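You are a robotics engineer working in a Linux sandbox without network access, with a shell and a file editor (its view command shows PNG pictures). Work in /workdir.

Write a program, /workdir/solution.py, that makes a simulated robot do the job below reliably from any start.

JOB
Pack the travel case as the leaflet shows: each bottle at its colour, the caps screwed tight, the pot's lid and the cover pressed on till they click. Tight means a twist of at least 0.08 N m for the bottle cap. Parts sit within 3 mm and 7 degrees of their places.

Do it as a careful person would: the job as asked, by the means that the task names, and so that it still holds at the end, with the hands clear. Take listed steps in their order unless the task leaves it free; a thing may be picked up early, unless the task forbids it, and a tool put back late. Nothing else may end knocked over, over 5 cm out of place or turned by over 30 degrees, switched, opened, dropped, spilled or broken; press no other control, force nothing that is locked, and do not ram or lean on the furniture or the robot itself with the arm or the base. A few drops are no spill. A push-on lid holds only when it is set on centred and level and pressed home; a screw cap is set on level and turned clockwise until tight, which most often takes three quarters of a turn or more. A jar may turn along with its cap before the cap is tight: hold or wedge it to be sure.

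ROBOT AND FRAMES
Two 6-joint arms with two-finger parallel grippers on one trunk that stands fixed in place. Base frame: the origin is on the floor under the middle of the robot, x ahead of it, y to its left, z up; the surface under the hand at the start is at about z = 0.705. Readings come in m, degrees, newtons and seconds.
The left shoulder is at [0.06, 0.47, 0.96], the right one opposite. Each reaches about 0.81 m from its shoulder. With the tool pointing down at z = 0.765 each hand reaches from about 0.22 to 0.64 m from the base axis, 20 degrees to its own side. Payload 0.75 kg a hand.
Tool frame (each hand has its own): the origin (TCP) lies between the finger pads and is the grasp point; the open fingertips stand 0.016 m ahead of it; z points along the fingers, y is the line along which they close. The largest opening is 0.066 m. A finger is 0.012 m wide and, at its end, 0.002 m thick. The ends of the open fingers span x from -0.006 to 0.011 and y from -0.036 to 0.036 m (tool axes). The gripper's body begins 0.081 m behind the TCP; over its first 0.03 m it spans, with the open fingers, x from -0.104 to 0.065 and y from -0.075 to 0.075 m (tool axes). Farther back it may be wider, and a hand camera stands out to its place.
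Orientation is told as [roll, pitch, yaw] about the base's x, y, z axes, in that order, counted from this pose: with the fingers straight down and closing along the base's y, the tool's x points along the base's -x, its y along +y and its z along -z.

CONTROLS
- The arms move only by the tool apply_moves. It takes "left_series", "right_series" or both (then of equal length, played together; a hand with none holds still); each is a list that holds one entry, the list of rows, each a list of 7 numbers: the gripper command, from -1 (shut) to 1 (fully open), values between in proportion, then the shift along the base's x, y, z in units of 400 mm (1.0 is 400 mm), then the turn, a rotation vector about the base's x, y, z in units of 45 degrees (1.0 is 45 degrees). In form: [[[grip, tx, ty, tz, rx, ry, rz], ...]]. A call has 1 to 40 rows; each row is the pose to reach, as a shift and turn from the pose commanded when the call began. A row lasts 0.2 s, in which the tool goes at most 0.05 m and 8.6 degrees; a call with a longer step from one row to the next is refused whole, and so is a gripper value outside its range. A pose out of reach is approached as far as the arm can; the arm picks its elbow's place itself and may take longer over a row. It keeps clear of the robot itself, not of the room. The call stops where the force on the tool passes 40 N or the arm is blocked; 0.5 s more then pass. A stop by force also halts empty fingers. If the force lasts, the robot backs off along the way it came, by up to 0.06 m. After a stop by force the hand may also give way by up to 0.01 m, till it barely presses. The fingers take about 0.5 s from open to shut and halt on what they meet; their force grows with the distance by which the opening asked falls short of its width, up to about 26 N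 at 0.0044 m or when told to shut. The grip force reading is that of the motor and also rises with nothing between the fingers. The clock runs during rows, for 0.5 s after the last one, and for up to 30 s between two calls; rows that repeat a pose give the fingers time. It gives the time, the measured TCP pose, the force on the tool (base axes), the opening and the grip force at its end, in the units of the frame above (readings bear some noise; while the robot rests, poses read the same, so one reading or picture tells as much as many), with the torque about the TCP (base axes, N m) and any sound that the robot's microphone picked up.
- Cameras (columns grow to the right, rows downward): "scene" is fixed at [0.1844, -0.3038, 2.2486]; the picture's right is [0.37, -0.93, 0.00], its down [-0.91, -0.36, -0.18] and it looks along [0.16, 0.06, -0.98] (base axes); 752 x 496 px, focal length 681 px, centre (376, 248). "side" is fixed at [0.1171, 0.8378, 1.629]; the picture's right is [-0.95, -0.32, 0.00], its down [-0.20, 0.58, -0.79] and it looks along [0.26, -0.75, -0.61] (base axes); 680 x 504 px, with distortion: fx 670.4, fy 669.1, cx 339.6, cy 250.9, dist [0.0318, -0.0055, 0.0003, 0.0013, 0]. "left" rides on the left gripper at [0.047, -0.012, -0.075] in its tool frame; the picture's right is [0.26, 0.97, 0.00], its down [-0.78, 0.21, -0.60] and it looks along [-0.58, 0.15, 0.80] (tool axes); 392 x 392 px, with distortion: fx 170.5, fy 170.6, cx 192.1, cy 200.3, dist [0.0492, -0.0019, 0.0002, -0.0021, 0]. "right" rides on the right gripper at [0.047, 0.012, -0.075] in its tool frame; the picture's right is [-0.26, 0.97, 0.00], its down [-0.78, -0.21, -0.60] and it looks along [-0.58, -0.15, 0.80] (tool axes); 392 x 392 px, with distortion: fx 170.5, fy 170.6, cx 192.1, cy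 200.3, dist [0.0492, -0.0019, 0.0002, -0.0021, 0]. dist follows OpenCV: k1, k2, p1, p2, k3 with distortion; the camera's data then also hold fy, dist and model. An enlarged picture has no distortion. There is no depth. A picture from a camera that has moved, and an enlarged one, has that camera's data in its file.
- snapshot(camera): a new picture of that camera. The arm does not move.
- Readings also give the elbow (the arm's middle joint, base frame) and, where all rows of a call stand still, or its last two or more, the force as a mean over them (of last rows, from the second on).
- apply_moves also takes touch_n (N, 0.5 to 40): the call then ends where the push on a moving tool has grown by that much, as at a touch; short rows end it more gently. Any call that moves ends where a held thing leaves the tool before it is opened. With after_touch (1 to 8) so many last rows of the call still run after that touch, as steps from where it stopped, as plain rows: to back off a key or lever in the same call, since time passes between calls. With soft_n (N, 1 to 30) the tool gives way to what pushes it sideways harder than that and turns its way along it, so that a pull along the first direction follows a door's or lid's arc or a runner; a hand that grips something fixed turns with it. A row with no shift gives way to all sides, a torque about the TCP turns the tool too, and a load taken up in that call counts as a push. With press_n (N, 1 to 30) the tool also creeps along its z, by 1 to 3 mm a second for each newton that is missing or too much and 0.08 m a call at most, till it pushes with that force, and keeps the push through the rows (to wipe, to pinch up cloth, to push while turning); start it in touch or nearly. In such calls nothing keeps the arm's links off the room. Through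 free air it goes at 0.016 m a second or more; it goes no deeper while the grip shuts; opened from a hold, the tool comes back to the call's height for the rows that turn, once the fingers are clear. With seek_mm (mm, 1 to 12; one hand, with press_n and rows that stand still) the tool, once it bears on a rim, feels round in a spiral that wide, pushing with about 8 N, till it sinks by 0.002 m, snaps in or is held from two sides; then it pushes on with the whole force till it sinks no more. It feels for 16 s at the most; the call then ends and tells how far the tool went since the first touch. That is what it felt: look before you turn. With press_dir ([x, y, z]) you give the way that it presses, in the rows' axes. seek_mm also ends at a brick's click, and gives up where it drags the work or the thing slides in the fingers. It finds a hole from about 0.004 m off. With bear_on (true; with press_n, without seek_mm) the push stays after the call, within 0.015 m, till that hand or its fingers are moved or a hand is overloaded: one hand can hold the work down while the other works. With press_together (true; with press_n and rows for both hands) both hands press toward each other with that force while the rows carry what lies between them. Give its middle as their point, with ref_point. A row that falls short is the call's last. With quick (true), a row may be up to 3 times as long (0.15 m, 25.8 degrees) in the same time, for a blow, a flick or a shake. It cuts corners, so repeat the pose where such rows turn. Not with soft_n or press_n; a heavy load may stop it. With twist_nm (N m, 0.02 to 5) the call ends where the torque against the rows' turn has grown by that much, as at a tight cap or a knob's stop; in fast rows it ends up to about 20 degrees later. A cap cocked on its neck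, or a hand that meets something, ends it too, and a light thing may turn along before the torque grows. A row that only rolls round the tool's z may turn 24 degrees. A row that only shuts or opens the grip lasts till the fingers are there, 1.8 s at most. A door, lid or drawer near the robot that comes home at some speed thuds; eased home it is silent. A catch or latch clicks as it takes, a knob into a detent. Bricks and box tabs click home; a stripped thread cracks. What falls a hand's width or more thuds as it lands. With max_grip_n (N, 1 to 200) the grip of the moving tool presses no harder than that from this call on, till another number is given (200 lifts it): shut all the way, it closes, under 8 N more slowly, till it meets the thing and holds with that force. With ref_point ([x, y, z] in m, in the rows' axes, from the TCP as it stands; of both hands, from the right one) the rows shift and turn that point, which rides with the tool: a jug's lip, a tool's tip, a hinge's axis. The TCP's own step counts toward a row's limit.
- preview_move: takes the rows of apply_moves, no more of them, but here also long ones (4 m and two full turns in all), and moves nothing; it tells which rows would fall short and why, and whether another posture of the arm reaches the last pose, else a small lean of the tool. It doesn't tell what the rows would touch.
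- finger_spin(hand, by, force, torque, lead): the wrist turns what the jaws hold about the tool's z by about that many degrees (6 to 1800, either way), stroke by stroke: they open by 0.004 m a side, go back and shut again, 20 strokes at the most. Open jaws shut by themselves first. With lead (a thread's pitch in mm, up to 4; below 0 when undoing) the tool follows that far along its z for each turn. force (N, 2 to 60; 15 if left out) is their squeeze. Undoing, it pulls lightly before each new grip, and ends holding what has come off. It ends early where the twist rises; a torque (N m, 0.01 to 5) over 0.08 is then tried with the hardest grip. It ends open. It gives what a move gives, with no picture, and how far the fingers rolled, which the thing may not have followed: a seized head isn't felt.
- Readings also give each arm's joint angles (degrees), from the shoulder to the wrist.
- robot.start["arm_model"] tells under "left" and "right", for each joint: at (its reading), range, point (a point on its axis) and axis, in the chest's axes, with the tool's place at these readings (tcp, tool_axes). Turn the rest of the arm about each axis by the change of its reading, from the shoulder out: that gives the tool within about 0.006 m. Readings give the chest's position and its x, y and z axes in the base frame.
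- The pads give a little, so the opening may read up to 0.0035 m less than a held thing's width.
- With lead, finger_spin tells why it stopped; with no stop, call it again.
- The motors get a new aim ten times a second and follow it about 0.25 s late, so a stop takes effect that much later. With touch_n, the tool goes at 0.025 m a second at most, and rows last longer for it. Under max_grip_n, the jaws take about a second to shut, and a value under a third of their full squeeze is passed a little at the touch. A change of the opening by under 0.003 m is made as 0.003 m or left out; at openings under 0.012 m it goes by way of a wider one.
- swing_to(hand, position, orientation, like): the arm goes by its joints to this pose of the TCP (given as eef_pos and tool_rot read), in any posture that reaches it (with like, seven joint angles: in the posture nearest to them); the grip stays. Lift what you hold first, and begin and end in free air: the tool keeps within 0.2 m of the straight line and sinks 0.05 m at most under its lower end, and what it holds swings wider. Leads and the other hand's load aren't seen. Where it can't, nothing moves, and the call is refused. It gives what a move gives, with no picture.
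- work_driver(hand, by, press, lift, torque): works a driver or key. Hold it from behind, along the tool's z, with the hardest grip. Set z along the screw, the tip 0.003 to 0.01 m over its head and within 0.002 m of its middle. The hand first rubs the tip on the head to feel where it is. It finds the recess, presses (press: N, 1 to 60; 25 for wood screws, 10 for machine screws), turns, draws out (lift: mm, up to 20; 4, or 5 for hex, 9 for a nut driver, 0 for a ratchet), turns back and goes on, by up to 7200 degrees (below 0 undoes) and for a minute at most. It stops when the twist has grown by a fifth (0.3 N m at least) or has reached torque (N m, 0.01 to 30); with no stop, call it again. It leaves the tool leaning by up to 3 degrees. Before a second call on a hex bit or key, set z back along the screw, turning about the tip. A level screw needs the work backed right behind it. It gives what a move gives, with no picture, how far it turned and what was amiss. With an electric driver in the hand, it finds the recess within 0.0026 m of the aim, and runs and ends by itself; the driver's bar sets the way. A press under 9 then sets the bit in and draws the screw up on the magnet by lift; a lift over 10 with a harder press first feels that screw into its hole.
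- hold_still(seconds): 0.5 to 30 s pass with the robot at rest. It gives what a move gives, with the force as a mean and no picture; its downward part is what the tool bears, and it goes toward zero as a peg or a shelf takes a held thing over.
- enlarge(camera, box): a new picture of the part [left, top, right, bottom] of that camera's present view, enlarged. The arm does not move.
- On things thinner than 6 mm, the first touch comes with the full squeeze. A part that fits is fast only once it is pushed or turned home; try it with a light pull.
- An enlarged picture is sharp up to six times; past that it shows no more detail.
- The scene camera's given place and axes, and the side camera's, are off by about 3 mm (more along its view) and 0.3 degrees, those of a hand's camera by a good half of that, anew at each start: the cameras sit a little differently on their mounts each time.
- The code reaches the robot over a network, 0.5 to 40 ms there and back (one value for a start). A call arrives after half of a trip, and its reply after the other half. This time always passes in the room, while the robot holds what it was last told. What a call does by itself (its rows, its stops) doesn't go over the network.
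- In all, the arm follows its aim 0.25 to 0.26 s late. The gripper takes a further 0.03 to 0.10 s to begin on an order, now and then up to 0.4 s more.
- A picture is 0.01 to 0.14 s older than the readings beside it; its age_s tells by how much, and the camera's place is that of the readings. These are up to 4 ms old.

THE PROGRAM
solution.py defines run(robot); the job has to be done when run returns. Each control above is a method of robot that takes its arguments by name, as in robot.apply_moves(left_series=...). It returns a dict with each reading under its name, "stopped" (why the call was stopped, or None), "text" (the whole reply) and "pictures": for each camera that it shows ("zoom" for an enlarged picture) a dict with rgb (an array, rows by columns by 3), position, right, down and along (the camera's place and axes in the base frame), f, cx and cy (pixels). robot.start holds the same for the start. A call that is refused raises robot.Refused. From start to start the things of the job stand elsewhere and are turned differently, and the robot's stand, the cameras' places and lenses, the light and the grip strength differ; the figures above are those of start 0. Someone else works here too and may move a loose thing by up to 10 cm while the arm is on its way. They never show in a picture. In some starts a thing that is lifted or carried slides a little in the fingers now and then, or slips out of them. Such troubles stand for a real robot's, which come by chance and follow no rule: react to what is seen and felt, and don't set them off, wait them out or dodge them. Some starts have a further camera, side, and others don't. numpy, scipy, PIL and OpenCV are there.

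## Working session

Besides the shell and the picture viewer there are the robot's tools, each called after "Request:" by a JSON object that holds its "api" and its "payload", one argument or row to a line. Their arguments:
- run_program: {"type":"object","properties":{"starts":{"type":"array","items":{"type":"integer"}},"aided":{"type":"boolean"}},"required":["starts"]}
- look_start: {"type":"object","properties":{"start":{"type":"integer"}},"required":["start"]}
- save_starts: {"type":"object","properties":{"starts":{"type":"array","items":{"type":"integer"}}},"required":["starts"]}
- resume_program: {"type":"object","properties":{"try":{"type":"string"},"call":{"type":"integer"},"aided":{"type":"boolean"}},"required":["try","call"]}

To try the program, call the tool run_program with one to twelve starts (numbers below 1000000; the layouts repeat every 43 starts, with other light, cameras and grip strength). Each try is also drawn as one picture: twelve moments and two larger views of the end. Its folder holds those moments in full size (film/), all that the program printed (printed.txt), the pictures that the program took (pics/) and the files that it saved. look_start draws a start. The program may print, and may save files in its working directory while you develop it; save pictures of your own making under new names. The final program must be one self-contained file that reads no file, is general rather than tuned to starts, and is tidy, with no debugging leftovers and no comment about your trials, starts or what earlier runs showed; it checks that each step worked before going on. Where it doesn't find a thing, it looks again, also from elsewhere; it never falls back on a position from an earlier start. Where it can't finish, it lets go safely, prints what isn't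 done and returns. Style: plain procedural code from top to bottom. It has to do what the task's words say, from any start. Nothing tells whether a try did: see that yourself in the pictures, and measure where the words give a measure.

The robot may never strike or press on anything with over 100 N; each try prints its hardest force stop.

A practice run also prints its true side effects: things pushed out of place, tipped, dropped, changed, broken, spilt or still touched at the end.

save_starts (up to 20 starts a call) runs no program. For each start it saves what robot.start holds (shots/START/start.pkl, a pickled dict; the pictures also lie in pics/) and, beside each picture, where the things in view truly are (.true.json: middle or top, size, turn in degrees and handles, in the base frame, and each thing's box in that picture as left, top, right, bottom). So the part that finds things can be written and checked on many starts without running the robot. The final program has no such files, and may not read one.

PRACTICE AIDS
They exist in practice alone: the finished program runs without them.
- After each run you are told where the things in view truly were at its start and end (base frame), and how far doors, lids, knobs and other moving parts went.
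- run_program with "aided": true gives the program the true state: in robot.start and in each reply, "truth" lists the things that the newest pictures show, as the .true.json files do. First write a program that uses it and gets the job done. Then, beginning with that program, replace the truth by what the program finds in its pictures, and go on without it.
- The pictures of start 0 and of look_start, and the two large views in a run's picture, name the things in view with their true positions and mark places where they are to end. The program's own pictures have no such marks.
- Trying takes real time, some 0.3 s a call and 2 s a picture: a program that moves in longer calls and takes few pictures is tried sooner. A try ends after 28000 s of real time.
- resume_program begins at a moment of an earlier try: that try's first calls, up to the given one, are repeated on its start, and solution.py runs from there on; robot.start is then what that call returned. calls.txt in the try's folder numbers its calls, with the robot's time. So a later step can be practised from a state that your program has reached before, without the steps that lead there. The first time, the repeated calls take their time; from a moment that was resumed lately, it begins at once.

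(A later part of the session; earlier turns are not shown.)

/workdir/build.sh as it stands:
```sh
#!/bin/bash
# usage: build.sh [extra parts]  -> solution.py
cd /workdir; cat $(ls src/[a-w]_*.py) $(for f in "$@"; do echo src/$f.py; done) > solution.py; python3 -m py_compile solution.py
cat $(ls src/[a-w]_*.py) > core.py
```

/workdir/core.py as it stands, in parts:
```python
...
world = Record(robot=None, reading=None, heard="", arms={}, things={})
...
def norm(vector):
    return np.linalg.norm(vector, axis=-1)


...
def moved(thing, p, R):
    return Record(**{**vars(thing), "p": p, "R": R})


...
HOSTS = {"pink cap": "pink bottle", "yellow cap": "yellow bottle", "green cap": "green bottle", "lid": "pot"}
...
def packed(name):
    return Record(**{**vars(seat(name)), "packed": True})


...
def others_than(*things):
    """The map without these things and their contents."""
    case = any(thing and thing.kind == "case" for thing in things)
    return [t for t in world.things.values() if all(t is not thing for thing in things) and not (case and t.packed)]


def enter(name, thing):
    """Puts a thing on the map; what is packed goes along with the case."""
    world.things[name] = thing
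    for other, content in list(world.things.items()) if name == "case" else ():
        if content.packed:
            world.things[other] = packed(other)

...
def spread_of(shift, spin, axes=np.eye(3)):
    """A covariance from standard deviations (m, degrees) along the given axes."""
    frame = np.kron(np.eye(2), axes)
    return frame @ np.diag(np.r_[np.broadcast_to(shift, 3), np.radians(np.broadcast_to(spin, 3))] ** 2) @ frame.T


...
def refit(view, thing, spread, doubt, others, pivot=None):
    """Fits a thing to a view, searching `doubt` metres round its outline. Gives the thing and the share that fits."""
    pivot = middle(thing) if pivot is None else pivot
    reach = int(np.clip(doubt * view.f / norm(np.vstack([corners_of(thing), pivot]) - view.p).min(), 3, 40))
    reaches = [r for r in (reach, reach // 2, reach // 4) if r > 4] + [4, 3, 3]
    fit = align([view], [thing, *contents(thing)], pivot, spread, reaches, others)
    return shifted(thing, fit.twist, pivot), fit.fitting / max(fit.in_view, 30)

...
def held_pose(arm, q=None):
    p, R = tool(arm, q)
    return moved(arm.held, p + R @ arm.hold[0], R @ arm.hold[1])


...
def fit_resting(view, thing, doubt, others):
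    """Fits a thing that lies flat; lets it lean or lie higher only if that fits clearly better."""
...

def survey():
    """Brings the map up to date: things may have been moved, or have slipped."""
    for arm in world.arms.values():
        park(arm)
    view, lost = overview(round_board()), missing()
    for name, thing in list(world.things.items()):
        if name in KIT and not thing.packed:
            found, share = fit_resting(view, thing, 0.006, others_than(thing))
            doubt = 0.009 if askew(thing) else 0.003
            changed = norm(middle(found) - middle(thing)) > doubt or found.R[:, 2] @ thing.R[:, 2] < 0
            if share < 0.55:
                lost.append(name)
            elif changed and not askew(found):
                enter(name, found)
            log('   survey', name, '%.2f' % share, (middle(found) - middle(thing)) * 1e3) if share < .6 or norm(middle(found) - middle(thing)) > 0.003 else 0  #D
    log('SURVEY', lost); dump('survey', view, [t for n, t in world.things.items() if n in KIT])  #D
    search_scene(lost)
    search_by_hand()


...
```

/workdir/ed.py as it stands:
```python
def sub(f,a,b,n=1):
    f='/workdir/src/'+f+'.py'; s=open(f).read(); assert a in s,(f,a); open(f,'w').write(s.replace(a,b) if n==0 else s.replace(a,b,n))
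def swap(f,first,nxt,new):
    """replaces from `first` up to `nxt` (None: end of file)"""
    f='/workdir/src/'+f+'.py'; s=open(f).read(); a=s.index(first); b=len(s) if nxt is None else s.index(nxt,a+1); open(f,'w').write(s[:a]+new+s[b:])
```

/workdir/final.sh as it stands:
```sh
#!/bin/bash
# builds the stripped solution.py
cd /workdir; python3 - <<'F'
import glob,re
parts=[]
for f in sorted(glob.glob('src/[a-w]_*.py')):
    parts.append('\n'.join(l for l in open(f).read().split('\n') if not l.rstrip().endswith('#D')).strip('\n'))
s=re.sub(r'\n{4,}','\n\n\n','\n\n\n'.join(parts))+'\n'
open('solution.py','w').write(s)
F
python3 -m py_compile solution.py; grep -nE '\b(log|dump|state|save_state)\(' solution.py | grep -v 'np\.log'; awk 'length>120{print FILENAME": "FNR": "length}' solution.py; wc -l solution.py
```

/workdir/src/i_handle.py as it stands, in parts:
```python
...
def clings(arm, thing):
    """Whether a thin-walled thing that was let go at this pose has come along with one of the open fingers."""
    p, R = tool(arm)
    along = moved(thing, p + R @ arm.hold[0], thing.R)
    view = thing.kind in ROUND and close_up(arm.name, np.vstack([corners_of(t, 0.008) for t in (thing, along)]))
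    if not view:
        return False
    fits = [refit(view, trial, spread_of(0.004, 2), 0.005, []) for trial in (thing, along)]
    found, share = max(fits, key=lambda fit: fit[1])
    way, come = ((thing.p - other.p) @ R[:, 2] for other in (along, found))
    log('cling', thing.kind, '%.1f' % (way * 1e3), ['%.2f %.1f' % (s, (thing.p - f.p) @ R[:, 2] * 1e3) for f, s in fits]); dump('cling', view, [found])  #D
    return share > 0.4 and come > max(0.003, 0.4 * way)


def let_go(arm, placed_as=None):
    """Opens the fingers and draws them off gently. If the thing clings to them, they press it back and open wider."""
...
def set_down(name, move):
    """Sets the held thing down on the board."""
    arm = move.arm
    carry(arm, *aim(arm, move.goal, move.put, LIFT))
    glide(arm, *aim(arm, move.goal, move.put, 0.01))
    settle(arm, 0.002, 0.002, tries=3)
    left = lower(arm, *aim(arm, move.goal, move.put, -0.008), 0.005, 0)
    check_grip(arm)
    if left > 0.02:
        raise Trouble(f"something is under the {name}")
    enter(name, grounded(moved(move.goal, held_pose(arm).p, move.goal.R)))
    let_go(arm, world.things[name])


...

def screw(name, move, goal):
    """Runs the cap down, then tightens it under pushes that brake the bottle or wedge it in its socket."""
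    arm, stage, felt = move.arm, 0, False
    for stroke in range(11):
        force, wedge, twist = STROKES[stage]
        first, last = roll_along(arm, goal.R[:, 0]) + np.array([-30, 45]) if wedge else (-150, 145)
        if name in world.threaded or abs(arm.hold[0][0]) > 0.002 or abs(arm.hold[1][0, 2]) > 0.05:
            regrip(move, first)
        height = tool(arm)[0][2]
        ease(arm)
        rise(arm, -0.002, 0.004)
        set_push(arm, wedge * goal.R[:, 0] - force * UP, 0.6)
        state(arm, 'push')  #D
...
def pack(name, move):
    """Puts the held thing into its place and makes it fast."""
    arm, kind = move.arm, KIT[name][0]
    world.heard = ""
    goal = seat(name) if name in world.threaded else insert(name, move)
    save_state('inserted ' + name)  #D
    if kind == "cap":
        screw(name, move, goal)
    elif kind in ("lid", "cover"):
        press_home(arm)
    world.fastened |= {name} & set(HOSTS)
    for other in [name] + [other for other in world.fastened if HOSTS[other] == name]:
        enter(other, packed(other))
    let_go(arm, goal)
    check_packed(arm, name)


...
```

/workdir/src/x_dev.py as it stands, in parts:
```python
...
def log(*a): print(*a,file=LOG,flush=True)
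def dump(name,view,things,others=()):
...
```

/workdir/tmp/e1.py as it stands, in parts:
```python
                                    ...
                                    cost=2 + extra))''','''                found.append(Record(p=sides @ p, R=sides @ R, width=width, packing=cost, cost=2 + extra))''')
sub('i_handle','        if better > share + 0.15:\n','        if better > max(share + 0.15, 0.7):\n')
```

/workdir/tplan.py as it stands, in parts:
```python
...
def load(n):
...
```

```bash
cd /workdir && python3 - <<'F'
from ed import *
sub('g_find','''def survey():''','''def is_seated(view, name):
    """Whether a cap or a lid shows where it sits in the packed case."""
    place = packed(name)
    found, share = fit_resting(view, place, 0.004, others_than())
    log('   seated', name, '%.2f' % share, (found.p - place.p) * 1e3)  #D
    return share > 0.6 and norm(found.p - place.p) < 0.004


def survey():''')
sub('g_find','''    log('SURVEY', lost);''','''    for name in world.fastened:
        if HOSTS[name] in lost and "case" not in lost and is_seated(view, name):
            lost.remove(HOSTS[name])
            world.things.update({part: packed(part) for part in (HOSTS[name], name)})
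    log('SURVEY', lost);''')
sub('i_handle','''        screw(name, move, goal)
''','''        screw(name, move, goal)
        case, drag = world.things["case"], (held_pose(arm).p - goal.p) * [1, 1, 0]
        if norm(drag) > 0.003:
            enter("case", moved(case, case.p + drag, case.R))
''')
sub('i_handle','''    let_go(arm, goal)
    check_packed''','''    let_go(arm, world.things[name])
    check_packed''')
sub('i_handle','''    fits = [refit(view, trial, spread_of(0.004, 2), 0.005, []) for trial in (thing, along)]''',
'''    others = [other for other in others_than(thing) if other.packed and other.kind in ("bottle", "cap")]
    fits = [refit(view, trial, spread_of(0.004, 2), 0.005, others) for trial in (thing, along)]''')
sub('i_handle','''dump('cling', view, [found])''','''dump('cling', view, [found], others)''')
sub('i_handle','share > 0.4 and come','share > 0.47 and come')
F
grep -h '^cling' runs/048_*/log.txt | awk '{k=$2; print}' | sed "s/[][',]//g" | awk '{best=($4>$6)?$4:$6; come=($4>$6)?$5:$7; print $2,best,come,$3}' | sort -k1,1 -k2,2n | awk '$2<0.75 || $3>2.5' | head -50; ls runs/048_start106 | head -8; ls runs/048_start117 | grep -c survey; grep -h '^cling' runs/04[0-4]_start103/log.txt
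```

```text
bottle 0.33 -2.8 12.7
bottle 0.41 -1.2 17.6
bottle 0.46 -1.4 12.0
bottle 0.46 -2.1 12.8
bottle 0.47 -0.9 13.5
bottle 0.48 -1.1 11.0
bottle 0.48 -1.1 12.3
bottle 0.49 -2.0 13.8
bottle 0.50 -1.0 13.7
bottle 0.50 -3.3 11.5
bottle 0.51 -1.8 11.6
bottle 0.53 -2.7 14.5
bottle 0.53 0.3 11.5
bottle 0.54 -0.9 12.5
bottle 0.56 0.2 14.1
bottle 0.57 -0.6 13.5
bottle 0.60 -4.4 12.4
bottle 0.61 -1.2 9.5
bottle 0.62 -0.6 14.5
bottle 0.63 -0.6 14.2
bottle 0.63 -1.5 13.4
bottle 0.64 1.0 12.8
bottle 0.65 0.4 13.1
bottle 0.67 -0.4 12.3
bottle 0.67 -0.9 9.6
bottle 0.67 -1.0 11.9
bottle 0.67 0.6 13.9
bottle 0.69 -1.1 10.7
bottle 0.69 0.5 12.2
bottle 0.70 1.4 12.6
bottle 0.73 0.0 12.6
bottle 0.74 0.0 15.5
bottle 0.93 2.9 15.5
cap 0.02 -0.1 12.0
cap 0.30 14.5 9.7
cap 0.35 12.2 11.2
cap 0.40 14.5 12.2
cap 0.43 19.1 14.4
cap 0.43 19.4 15.8
cap 0.44 19.1 15.4
cap 0.45 19.1 15.7
lid 0.65 -0.2 13.2
lid 0.65 -0.4 12.1
lid 0.71 1.6 14.2
lid 0.73 -0.0 13.9
pot 0.32 5.9 12.2
pot 0.41 12.7 12.3
pot 0.73 1.1 16.8
calls.txt
d001_survey.jpg
d002_pink_bottle.jpg
d003_held.jpg
d004_held.jpg
d005_cling.jpg
d006_survey.jpg
d007_pink_bottle.jpg
30
cling lid 15.6 ['0.54 9.8', '0.50 11.6']
cling lid 14.3 ['0.57 0.1', '0.57 0.4']
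```

```bash
cd /workdir && ./build.sh x_dev && cat > tseat.py <<'F'
import re,sys,glob,pickle,numpy as np
import core as C
np.set_printoptions(precision=1,suppress=True)
C.log=lambda *a:None
res={}
for d in sorted(glob.glob('runs/048_*')):
    L=open(d+'/log.txt').read()
    for m in list(re.finditer(r'SURVEY .*\n\s+\[(\d+)\]\n(?:.*\n){0,40}?STATE round (\d+)',L))[4::3]:
        vars(C.world).update(pickle.load(open(f'{d}/state_{m[2]}.pkl','rb')))
        view=pickle.load(open(f'{d}/v%03d_survey.pkl'%int(m[1]),'rb'))[0]; view.image=view.image.astype(np.float32)
        if 'cover' in C.world.things and C.world.things['cover'].packed: continue
        for name in ['pink cap','yellow cap','green cap','lid']:
            keep=dict(C.world.things); on=name in C.world.fastened
            if on:
                C.world.things.pop(name,None); C.world.things.pop(C.HOSTS[name],None)
            elif C.HOSTS[name] in C.world.things and C.world.things[C.HOSTS[name]].packed: C.world.things.pop(C.HOSTS[name])
            place=C.packed(name); f,s=C.fit_resting(view,place,0.004,C.others_than())
            res.setdefault((name.split()[-1],on),[]).append((round(s,2),round(float(C.norm(f.p-place.p))*1e3,1)))
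            C.world.things=keep
for k,v in res.items():
    v=np.array(v); print(k,len(v),'share',np.percentile(v[:,0],[0,5,25,50,75,95,100])*100,'off',np.percentile(v[:,1],[0,50,90,100]),'pass',((v[:,0]>0.6)&(v[:,1]<4)).mean().round(2))
F
OMP_NUM_THREADS=1 timeout 500 python3 tseat.py
```

```text
('cap', False) 46 share [ 0.   0.   0.  17.  24.5 34.5 40. ] off [ 0.   2.8  7.7 15. ] pass 0.0
('lid', False) 33 share [0. 0. 0. 0. 0. 0. 0.] off [0. 0. 0. 0.] pass 0.0
('cap', True) 98 share [ 90.  92.  96.  96.  98. 100. 100.] off [0.1 1.1 2.1 3.3] pass 1.0
('lid', True) 15 share [63.  65.8 71.5 73.  83.5 90.9 93. ] off [0.2 1.  1.7 1.9] pass 1.0
```

```bash
cd /workdir && python3 - <<'F'
from ed import *
sub('g_find','return share > 0.6 and norm(found.p - place.p) < 0.004','return share > 0.55 and norm(found.p - place.p) < 0.0045')
F
cat src/f_calib.py src/h_plan.py; cat mock.py | head -60
```

```text
# ---------------------------------------------------------------- calibrating the arms
# arm.error holds six joint offsets and the shift of the arm against the map.

ERROR_SPREAD = np.diag(np.r_[np.radians([1, 1, 1, 2.5, 2.5, 2.5]), 0.01, 0.01, 0.001] ** 2)


def calibrate_mount(arm, views):
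    """Finds where the camera sits on the hand from the outlines of the fingers."""
    views, jaws = [moved(view, *arm.mount) for view in views], fingers(np.zeros(3), np.eye(3), arm.width)
    best = Record(fitting=0, twist=np.zeros(6))
    for start in sorted(np.vstack([grid(0.0031, 0.003) + z * UP for z in (-0.004, 0, 0.004)]), key=norm):
        fit = align(views, jaws, np.zeros(3), spread_of(0.002, 0.01), (8, 5, 3, 2), start=np.r_[start, 0, 0, 0])
        if fit.fitting > max(best.fitting, 0.5 * fit.in_view) and norm(fit.twist) < 0.009:
            best = fit
        if best.fitting > 0.88 * fit.in_view:
            break
    log('mount', arm.name, best.twist[:3] * 1e3, '%.2f' % (best.fitting / fit.in_view), start * 1e3)  #D
    arm.mount = arm.mount[0] - best.twist[:3], arm.mount[1]


def rough_turn(view, things, pivot):
    """The turn of the map about the pivot that best matches its colours and the board's rim to the view."""
    angles = np.radians(np.arange(-7.5, 7.6, 1.5))
    turns = np.stack(np.meshgrid(angles, angles, angles), -1).reshape(-1, 3)
    matrices = turn(turns).transpose(0, 2, 1)
    score = np.zeros(len(turns))
    for thing in things:
        points, _ = contour(view, placed(thing, thing.pieces[0].corners))
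        if thing.kind == "board":
            corners = placed(thing, plate(-0.26, 0.26, -0.16, 0.16, 0))
            points = np.linspace(corners, np.roll(corners, 1, 0), 20).reshape(-1, 3)
            points = points[in_sight(view, points, view.fingers, 0.008)]
            light = cv2.GaussianBlur(np.log(view.image.sum(2) + 12), (0, 0), 1.5)
            if len(points):
                rims = (thing.p + k * (points - thing.p) for k in (0.96, 1.04))
                inner, outer = (sample(light, project(view, (rim - pivot) @ matrices + pivot)) for rim in rims)
                score += np.clip(2 * (outer - inner), 0, 1).sum(1)
        elif thing.colour in HUES:
            points = (0.7 * points + 0.3 * points.mean(0))[::3]
            points = points[in_sight(view, points, view.fingers, 0.008)]
            chart = cv2.GaussianBlur(likeness(view.image, thing.colour), (0, 0), 2.5)
            if len(points):
                score += sample(chart, project(view, (points - pivot) @ matrices + pivot)).sum(1)
    return turns[score.argmax()]


def calibrate_joints(arm, q, view, things):
    """Improves the joint offsets by one view of the mapped things (a Kalman step). False if it shows too little."""
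    mount_camera(view, arm, q)
    p, _, J, _ = chain(arm, q + arm.error[:6])
    p, effect = p + arm.error[6:], -np.c_[J, np.eye(6, 3)]
    spread = effect @ arm.spread @ effect.T + spread_of(0.0007, 0.25)
    rough = np.zeros(6)
    if np.trace(spread[3:, 3:]) > np.radians(2) ** 2:
        rough[3:] = rough_turn(view, things, view.p)
        rough[:3] = np.cross(rough[3:], p - view.p)
    fit = align([view], things, p, spread, (8, 5, 3, 2), start=rough)
    log('  calib', fit.fitting, fit.in_view, fit.twist[:3] * 1e3, np.degrees(fit.twist[3:]))  #D
    if fit.fitting < max(60, 0.4 * fit.in_view):
        return False
    gain = arm.spread @ effect.T @ np.linalg.inv(spread)
    arm.error += gain @ fit.twist
    arm.spread = arm.spread - gain @ (spread - np.linalg.inv(fit.information)) @ gain.T
    return True


def look_down(arm, place, yaw, lean=0.0, height=0.95):
    """Takes the hand over a place, or as near to it as it reaches, its camera facing along the yaw."""
    out = (place - arm.shoulder) * [1, 1, 0]
    p = (arm.shoulder + out * min(1, 0.54 / norm(out))) * [1, 1, 0] + height * UP
    q = joints(arm, p, about(2, yaw) @ about(1, lean) @ DOWN)
    if q is None or room_at(arm, q) < 0.03:
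        return False
    travel(arm, q)
    return True


def calibrate(arm):
    """Looks at the board from several sides to learn the hand's true pose."""
    board, readings, views = world.things["board"], [], []
    things = [thing for thing in world.things.values() if thing.kind not in ("cover", "leaflet", "deck")]
    for x, y, yaw, lean in ((-0.1, 0.12, 0, 0), (-0.06, 0, 70, 0), (0, 0.1, 30, 0), (-0.12, 0.02, -30, -12),
                            (0, 0.16, -80, 10), (0.08, 0.08, -160, 0), (-0.05, 0.1, -110, 0), (0, 0, 0, 10)):
        if look_down(arm, board.p + [x, y * arm.side, 0], np.radians(yaw) * arm.side, np.radians(lean)):
            readings.append(arm.q)
            views.append(snapshot(arm.name))
    if views:
        calibrate_mount(arm, views)
    if sum(calibrate_joints(arm, q, view, things) for q, view in zip(readings, views)) < 3:
        raise Trouble(f"the {arm.name} arm could not be calibrated")



# ---------------------------------------------------------------- planning
# A thing goes to its goal in one move, or by way of rests on the board where it changes hands or grip.

def both_ways(*angles):
    return sorted({sign * angle for angle in angles for sign in (1, -1)})


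# Point on the thing, turn of the jaws from the thing's y, width there, and the tool's leans from the thing's top.
ANY_LEAN = both_ways(0, 15, 22, 30, 37, 45, 52, 60, 75, 90, 105, 120, 135)
GRIPS = {
    "bottle": [((0, 0, 0.047), 0, 0.032, ANY_LEAN)],
    "cap": [((0, 0, 0.0125), 0, 0.025, [0]), ((0, 0, 0.010), 0, 0.025, [lean for lean in ANY_LEAN if lean])],
    "pot": [((0, 0, 0.022), 0, 0.038, ANY_LEAN)],
    "lid": [((0, 0, 0.0085), 0, 0.038, [lean for lean in ANY_LEAN if abs(lean) <= 90]),
            ((0, 0, 0.0045), 0, 0.038, [lean for lean in ANY_LEAN if abs(lean) > 90])],
    "soap": [((0, 0, 0.043), 0, 0.036, ANY_LEAN), ((0, 0, 0.043), 90, 0.022, ANY_LEAN)],
    "case": [((x, 0, 0.027), 0, 0.0485, both_ways(0, 15, 30, 40)) for x in (0, -0.03, 0.03)],
    # The cover: by the handle's sides, by the handle's ends, or by the rim of an end wall.
    "cover": [((0, 0, 0.0905), 0, 0.014, both_ways(0, 15, 30, 40)),
              ((0, 0, 0.0912), 90, 0.05, both_ways(30, 37, 45, 52, 60, 65, 70, 75, 80))]
    + [((x, y, 0.007), 90 * side, 0.002, [lean * side - 2.5]) for x in (-0.103, 0.103) for side in (1, -1)
       for y, lean in ((-0.013, 125), (-0.012, 130), (-0.007, 135), (-0.002, 140), (0, 145), (0.005, 150))],
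}
LIFT, BACK_OFF, SCREW_REACH, THIN = 0.025, 0.05, 0.565, 0.005
HAND_CORNERS = np.vstack([part.corners for part in PALM])


def grips(kind):
    """The grips on a kind of thing; each has as many tool poses (in the thing's frame) as the thing has like sides."""
    copies = np.array([about(2, angle) for angle in np.radians(np.arange(0, 360, 15 if kind in ROUND else 180))])
    found = []
    for point, yaw, width, leans in GRIPS[kind]:
        for lean in leans:
            R = about(2, np.radians(yaw)) @ about(1, np.radians(lean)) @ DOWN
            p = point - R @ (PINCH + [0 if kind == "cap" else 0.002, 0, 0])
            packs = lean == 0 if kind == "cap" else abs(lean) <= 45 and (yaw == 0 or kind != "cover")
            cost = (lean if lean > 0 else -2 * lean) / 40 if packs else np.inf
            end_on = 3 * (0 < lean < 55)    # a long thing that the camera sees end-on does not show how it leans
            extra = {"case": 20 * abs(point[0]), "cover": 3 if width < THIN else 3 * ramp(abs(lean), 60, 90),
                     "bottle": end_on, "soap": end_on}.get(kind, 0)
            for R, p in [(R, p)] + [(R * [-1, -1, 1], p + 0.004 * R[:, 0])] * (kind == "case"):
                sides = copies[:1] if kind == "case" else copies
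                found.append(Record(p=sides @ p, R=sides @ R, width=width, packing=cost, cost=2 + extra))
    return found


def strain(arm, p, R, lift):
    """How ill it suits the arm to come to these tool poses and to lift them; inf where it can't."""
    q = np.degrees(solve(arm, p, R))
    cost = (3 * ramp(q[..., 2], 55, 28) ** 2 + ramp(q[..., 4], 35, 12) + ramp(abs(q[..., 3]), 60, 170)
            + 2 * ramp(abs(q[..., 5]), 140, 170) + ramp(-R[..., 2, 2], 1, 0.5))
    for shift in (lift * UP, -BACK_OFF * R[..., 2]):
        other = np.degrees(solve(arm, p + shift, R))
        cost += ramp(other[..., 2], 40, 26) + 5 * ramp(abs(other - q).max(-1), 30, 90)
    cost[p[..., 2] + (R[..., 2, :] @ HAND_CORNERS.T).min(-1) < BOARD_Z + 0.006] = np.inf
    spare = np.minimum(q - np.degrees(LOW), np.degrees(HIGH) - q).min(-1)
    return np.where((spare > 2.5) & (cost < 9), cost + 3 * ramp(spare, 7, 2.5), np.inf)


def jaw_room(arm, p, R, lift, opening, others):
    """The room round the hand at a grip, backed off from it and lifted."""
    poses = [joints(arm, p + shift, R) for shift in (0, -BACK_OFF * R[:, 2], -BACK_OFF / 2 * R[:, 2], lift * UP)]
    if any(q is None for q in poses):
        return -1
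    return min(hand_room(arm, q, opening, others) for q in poses)


def free_rests(thing, turns, gap, room):
    """The poses in which the thing can lie on the board with this much room round it."""
    board, others = world.things["board"], [t for t in others_than(thing) if t.kind != "board"]
    places, rests = placed(board, grid([0.26, 0.16], gap)), []
    for R in turns:
        first = grounded(moved(thing, board.p - R @ middle(moved(thing, np.zeros(3), LEVEL)), R))
        corners = corners_of(first)
        edges = np.linspace(corners[:, None], corners[None], int(np.ptp(corners, axis=0).max() / 0.012) + 2)
        edges = np.unique((edges.reshape(-1, 3) / 0.008).round(), axis=0) * 0.008
        shifts = places - board.p
        shifts = shifts[over_board(corners + shifts[:, None], 0.004).all(1)]
        for other in others:
            near = distance(other, middle(first) + shifts) < norm(np.ptp(corners, axis=0)) / 2 + room
            near[near] = distance(other, edges + shifts[near][:, None]).min(1) < room
            shifts = shifts[~near]
        rests += [moved(first, first.p + shift, R) for shift in shifts]
    return rests


def relays(thing):
    turns = [LEVEL]
    if thing.kind not in ROUND or thing.R[2, 2] < -0.5:
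        rests = RESTS[thing.kind] if thing.kind not in ROUND else [ON_FACE]
        turns += [about(2, yaw) @ rest for rest in rests for yaw in np.radians(np.arange(0, 360, 20))]
    return free_rests(thing, turns, 0.03 if len(turns) == 1 or thing.kind == "cover" else 0.06, 0.02)


def swung(thing, grip, angle):
    """The thing turned flat about the point where this grip pinches it."""
    return shifted(thing, np.r_[0, 0, 0, angle * UP], placed(thing, grip[0] + grip[1] @ PINCH))


def plan(thing, goals, costs, packing, swing=0.0):
    """The first move of the best way to one of the goals, or None.

    With a swing, the jaws come aslant to a thin wall and turn the thing by that angle as they shut.
    """
    poses = [thing, *goals, *(relays(thing) if packing else [])]
    ends, others = 1 + np.arange(len(goals)), others_than(thing)
    ways = [(arm, grip) for arm in world.arms.values() for grip in grips(thing.kind)]
    lifts = np.full(len(poses), LIFT)
    if packing:
        lifts[ends] = HOVER[thing.kind] - SEAT[thing.kind]
    places, axes = np.array([pose.p for pose in poses])[:, None], np.array([pose.R for pose in poses])[:, None]
    table = np.zeros((len(poses), len(ways), len(ways[0][1].p)))
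    for k, (arm, grip) in enumerate(ways):
        p, R = places + (axes @ grip.p[..., None])[..., 0], axes @ grip.R
        p[0], R[0] = p[0] + (R[0] - about(2, swing) @ R[0]) @ PINCH, about(2, swing) @ R[0]
        table[:, k] = strain(arm, p, R, lifts[:, None, None]) + grip.cost
        for failed in world.failed:
            if failed.hand == arm.name:
                table[:, k] += 1.5 * ((norm(p - failed.p) < 0.03) & ((R * failed.R).sum((2, 3)) > 2.7))
        if swing and grip.width > THIN:
            table[0, k] = np.inf
        if packing:
            table[ends, k] += grip.packing
        if packing and thing.kind == "cap":
            roll = np.nan_to_num(np.degrees(solve(arm, p[ends], R[ends]))[..., 5])
            table[ends, k] += np.where(roll < -45, ramp(roll, -150, -45), np.inf)
    table[ends] += np.reshape(costs, (-1, 1, 1))
    checked, best = np.zeros(table.shape, bool), table.min(2)

    def check(i, k, copy):
        arm, grip = ways[k]
        pose = poses[i] if i else swung(thing, (grip.p[copy], grip.R[copy]), swing)
        p, R = placed(pose, grip.p[copy]), pose.R @ grip.R[copy]
        room = jaw_room(arm, p, R, lifts[i], grip.width + 0.008, others + contents(pose))
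        if swing and not i:
            room = min(room, clearance(placed(pose, SKINS[pose.kind]), others, floor=False))
        table[i, k, copy] += 3 * ramp(room, 0.012, 0.001) if room > 0.001 else np.inf
        checked[i, k, copy], best[i, k] = True, table[i, k].min()

    for turns in range(1, 3000):
        if turns % 150 == 0:
            table[~checked] += 0.5    # a long search settles for what it has checked
            best[:] = table.min(2)
        reached, steps = np.r_[0, np.full(len(poses) - 1, np.inf)], []
        for _ in range(4 if packing else 1):
            holding = reached[:, None] + best
            holding[ends] = np.inf
            resting = holding.min(0) + best
            resting[0] = np.inf
            reached = resting.min(1)
            steps.append((reached, resting.argmin(1), holding.argmin(0)))
        totals = np.array([step[0][ends] for step in steps])
        if packing and thing.kind == "cap" and askew(thing):
            totals[0] = np.inf
        if not np.isfinite(totals.min()):
            return None
        count, i = np.unravel_index(totals.argmin(), totals.shape)
        i, route = ends[i], []
        for _, way, source in steps[count::-1]:
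            route, i = [(source[way[i]], way[i]), (i, way[i])] + route, source[way[i]]
        route = [(i, k, table[i, k].argmin()) for i, k in route]
        unchecked = [entry for entry in route if not checked[entry]]
        if not unchecked:
            (_, k, take), (i, _, put) = route[:2]
            arm, grip = ways[k]
            log('PLAN', thing.kind, '%.1f' % totals.min(), [(ways[k][0].name[0], int(k) % (len(ways) // 2), *(middle(poses[i])[:2] * 100).round().astype(int).tolist()) for i, k, _ in route[1::2]], checked.sum(), swing)  #D
            start, end = (Record(hand=arm.name, p=placed(pose, grip.p[copy]), R=pose.R @ grip.R[copy])
                          for pose, copy in ((thing, take), (poses[i], put)))
            return Record(arm=arm, width=grip.width, take=(grip.p[take], grip.R[take]), swing=swing, goal=poses[i],
                          start=start, end=end, put=end.R, last=packing and i in ends)
        for entry in unchecked:
            check(*entry)
    return None


def neck_reach(case):
    """How far the worst placed bottle's neck is from the nearer shoulder."""
    necks = placed(case, np.outer([PLACES[colour] for colour in ("pink", "yellow", "green")], [1, 0, 0]))
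    return np.min([norm((necks - arm.shoulder)[:, :2]) for arm in world.arms.values()], axis=0).max()


def plan_shift(thing, cost_of):
    """The move of a thing to the free place on the board that costs least."""
    turns = [about(2, np.radians(yaw)) @ thing.R for yaw in both_ways(0, 12, 24, 45, 70, 90)]
    if thing.kind in ROUND and thing.R[2, 2] > 0.7:
        turns = [LEVEL]
    goals = free_rests(thing, turns, 0.008, 0.016)
    costs = np.array([cost_of(goal) + 3 * norm(turn_between(thing.R, goal.R)) for goal in goals])
    order = [i for i in costs.argsort()[:400] if np.isfinite(costs[i])]
    return plan(thing, [goals[i] for i in order], costs[order], False) if order else None


def plan_case():
    """The least move of the case that brings the bottles' necks under an upright hand."""
    def cost_of(goal):
        reach = neck_reach(goal)
        if reach >= SCREW_REACH:
            return np.inf
        return 60 * norm(goal.p - case.p) + 1.5 * ramp(reach, SCREW_REACH - 0.025, SCREW_REACH)

    case = world.things["case"]
    return plan_shift(case, cost_of)


def plan_clearing(name):
    """Finds a thing that keeps the hand from this one, and a move that gets it out of the way."""
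    thing, goal, everything = world.things[name], seat(name), world.things
    loose = [other for other in KIT if other != name and other in everything and not everything[other].packed]
    for other in sorted(loose, key=lambda other: distance(everything[other], middle(thing)))[:3]:
        world.things = {key: t for key, t in everything.items() if key != other and not (other == "case" and t.packed)}
        move = plan(thing, [goal], [0], True)
        world.things = everything
        if not move:
            continue
        q = joints(move.arm, placed(thing, move.take[0]), thing.R @ move.take[1])
        hand = hand_points(move.arm, q, FULL_OPEN)
        shadow = hand[hand[:, 2] < BOARD_Z + 0.15][::4] * [1, 1, 0] + (BOARD_Z + 0.005) * UP

        def cost_of(rest):
            room = distance(rest, shadow).min()
            if room < 0.02 or other == "case" and name != "cover" and neck_reach(rest) > SCREW_REACH:
                return np.inf
            return 20 * norm(rest.p - everything[other].p) + 5 * ramp(room, 0.07, 0.02)

        move = plan_shift(everything[other], cost_of)
        if move:
            return other, move
    return name, None
"""kinematic dry run: ideal arms, no vision"""
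from tplan import *
import traceback
def play(arm,commands,pace=0.04,rest=0,**o):
    arm.q=arm.goal.copy(); arm.command=commands[-1]
    if arm.opening>0: arm.width=arm.opening
    elif not arm.held: arm.width=play.w-.0015
    if abs(arm.push).max()>0: world.heard+='snap'
    world.reading[arm.name+'_moment']=[0,0,.2]
    return not o.get("twist_nm")
S.log=lambda *a:(a[0]=='stands' and OUT.append(str([s[1] for s in a[1]])),S.DEBUG and print(*a)); S.play=play; S.regain_track=lambda arm:None; S.look_at=lambda arm,name,doubt:(world.things[name],1); S.check_hold=lambda arm:None; S.clings=lambda *a:False
S.survey=lambda *a:[park(a) for a in world.arms.values()]; S.search_by_hand=lambda:None
_take=S.take
def take(name,m): play.w=m.width; OUT.append(name[:2]+name.split()[-1][0]*(' ' in name)+':'+m.arm.name[0]+('%.0f'%(m.width*1e3) if name=='cover' else '')); _take(name,m)
_w=S.winding_way
def ww(*a):
    t=time.time(); w=_w(*a); OUT.append("RRT%.0fs"%(time.time()-t)); return w
S.winding_way=ww
S.take=take; Fake.Refused=KeyboardInterrupt
def pr(*a):
    e=sys.exc_info()[1]; OUT.append('!'+str(e)+' @'+'/'.join(f.name for f in traceback.extract_tb(e.__traceback__)[1:]))
    if sum(o[0]=='!' for o in OUT)>2: raise StopIteration
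S.print=pr
if __name__=='__main__':
  for n in map(int,[a for a in sys.argv[1:] if a!='-v']):
    T=load(n); OUT=[]; t0=time.time()
    try:
        S.STEPS=[[k for k in names if k in T] for names in STEPS]; work()
        if to_do(sum(S.STEPS,[])): OUT.append('FAIL')
    except StopIteration: pass
    print(n,'%.0fs'%(time.time()-t0),' '.join(OUT),flush=True)
```

```bash
cd /workdir && ./build.sh x_dev && OMP_NUM_THREADS=1 timeout 400 python3 mock.py 3 && ./final.sh && python3 -m pyflakes solution.py 2>&1 | head; python3 - <<'F'
import ast,re
s=open('/workdir/solution.py').read()
t=ast.parse(s)
names=[n.name for n in t.body if isinstance(n,(ast.FunctionDef,ast.ClassDef))]
for n in t.body:
    if isinstance(n,ast.Assign):
        for x in ast.walk(n.targets[0]):
            if isinstance(x,ast.Name): names.append(x.id)
print([n for n in names if len(re.findall(r'\b'+n+r'\b',s))<2], len(names)-len(set(names)))
print([l for l in s.split('\n') if '#' in l and '----' not in l])
F
cp -r src bak/c16; cp solution.py bak/final_a.py
```

```text
3 13s ca:r pib:l yeb:l grb:l pic:r yec:l yec:r grc:l grc:r po:r li:r so:r co:r50 co:l14 [-3.6, inf]
376:# Hue angle, its tolerance and the least saturation, in the plane of log(R/G) and log(B/G).
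1909 solution.py
python3.13: No module named pyflakes
[] 0
['SLACK = np.radians([0.11, 1.1, 0.33, 0.03, 0.1, 0.14])    # how far friction lets a joint trail', 'STIFFNESS = np.array([43.0, 265, 227, 11, 37, 11])          # N m per radian', "PINCH = np.array([0.0, 0.0, 0.011])    # where the fingers hold a thing, in the tool's frame", '# A thing is a pose (origin: middle of its foot) and a few convex pieces.', '# The finger on the +y side with its inner face at y = 0: blade and mount.', "# The gripper's rail, the bracket on either side of it and the wrist.", 'THREAD = 0.006    # how far a cap goes down as it is screwed on', '# Over the board: the foot of a packed thing, where it first meets its place, and where it waits above it.', '# Hue angle, its tolerance and the least saturation, in the plane of log(R/G) and log(B/G).', '    if thing.kind == "bottle":    # where its label lies on the outline, no edge of its colour is to be expected', "LEVERS = np.array([0.75, 0.75, 0.5, 0.25, 0.25, 0.12])    # m of the hand's way for a radian of each joint", '# arm.error holds six joint offsets and the shift of the arm against the map.', 'TABLE = np.array([0.47, 0, TABLE_Z]), np.array([0.3, 0.55])    # middle and half size of the searched area', '    # Long parallel edges can lead a fit astray: it is begun anew from places close by.', '# A thing goes to its goal in one move, or by way of rests on the board where it changes hands or grip.', "# Point on the thing, turn of the jaws from the thing's y, width there, and the tool's leans from the thing's top.", "    # The cover: by the handle's sides, by the handle's ends, or by the rim of an end wall.", '            end_on = 3 * (0 < lean < 55)    # a long thing that the camera sees end-on does not show how it leans', '            table[~checked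] += 0.5    # a long search settles for what it has checked', '# The push down on a cap (N), the push on it along the case (N) and the twist that ends the turn (N m).', 'HARDEST, WEDGING = 3, 4    # the stroke with the hardest push, and the one for fingers that slide under such a push', '            return    # it shows poorly from here, but has been found anew at this very place', "    if p[2] - tool(arm)[0][2] > 0.003:    # they have slid down, and must not wedge on the bottle's shoulder", "        slid = stage > 0 and height - tool(arm)[0][2] > 0.007    # fingertips on the bottle's shoulder turn no cap", "    world.scene_shift = np.zeros(3)    # correction of the scene camera's place", '    world.refuted, world.failed = [], []    # poses of things that were not there, and of tools that brought no headway', '    world.handled, world.threaded = set(), set()    # names of things once gripped, and of caps once turned', '    world.fastened = set()    # names of caps and lids made fast', '    world.doubts, world.idle = [], 0    # what could not be made sure of, and the moves since the last headway']
```

```bash
cd /workdir && cat > undef.py <<'F'
import symtable,builtins
s=open('solution.py').read(); T=symtable.symtable(s,'s','exec')
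G={x.get_name() for x in T.get_symbols() if x.is_assigned() or x.is_imported() or x.is_namespace()}|set(dir(builtins))
def walk(t):
    for x in t.get_symbols():
        if x.is_global() and x.is_referenced() and x.get_name() not in G: print('undefined',t.get_name(),x.get_name())
        if t.get_type()=='function' and x.is_local() and not x.is_referenced() and not x.get_name().startswith(('_','.')) and not any(x.get_name() in [y.get_name() for y in c.get_symbols()] for c in t.get_children()): print('unused',t.get_name(),x.get_name())
    for c in t.get_children(): walk(c)
walk(T)
F
python3 undef.py
```

```text
unused line arm
unused play grip
unused fingers p
unused fingers R
unused fingers width
unused distance local
unused contents thing
unused others_than case
unused find_leaflet sign
unused jaw_room p
unused neck_reach necks
unused plan_shift cost_of
unused check_hold loose
unused check_hold down
unused clings others
unused stands_beside aside
```

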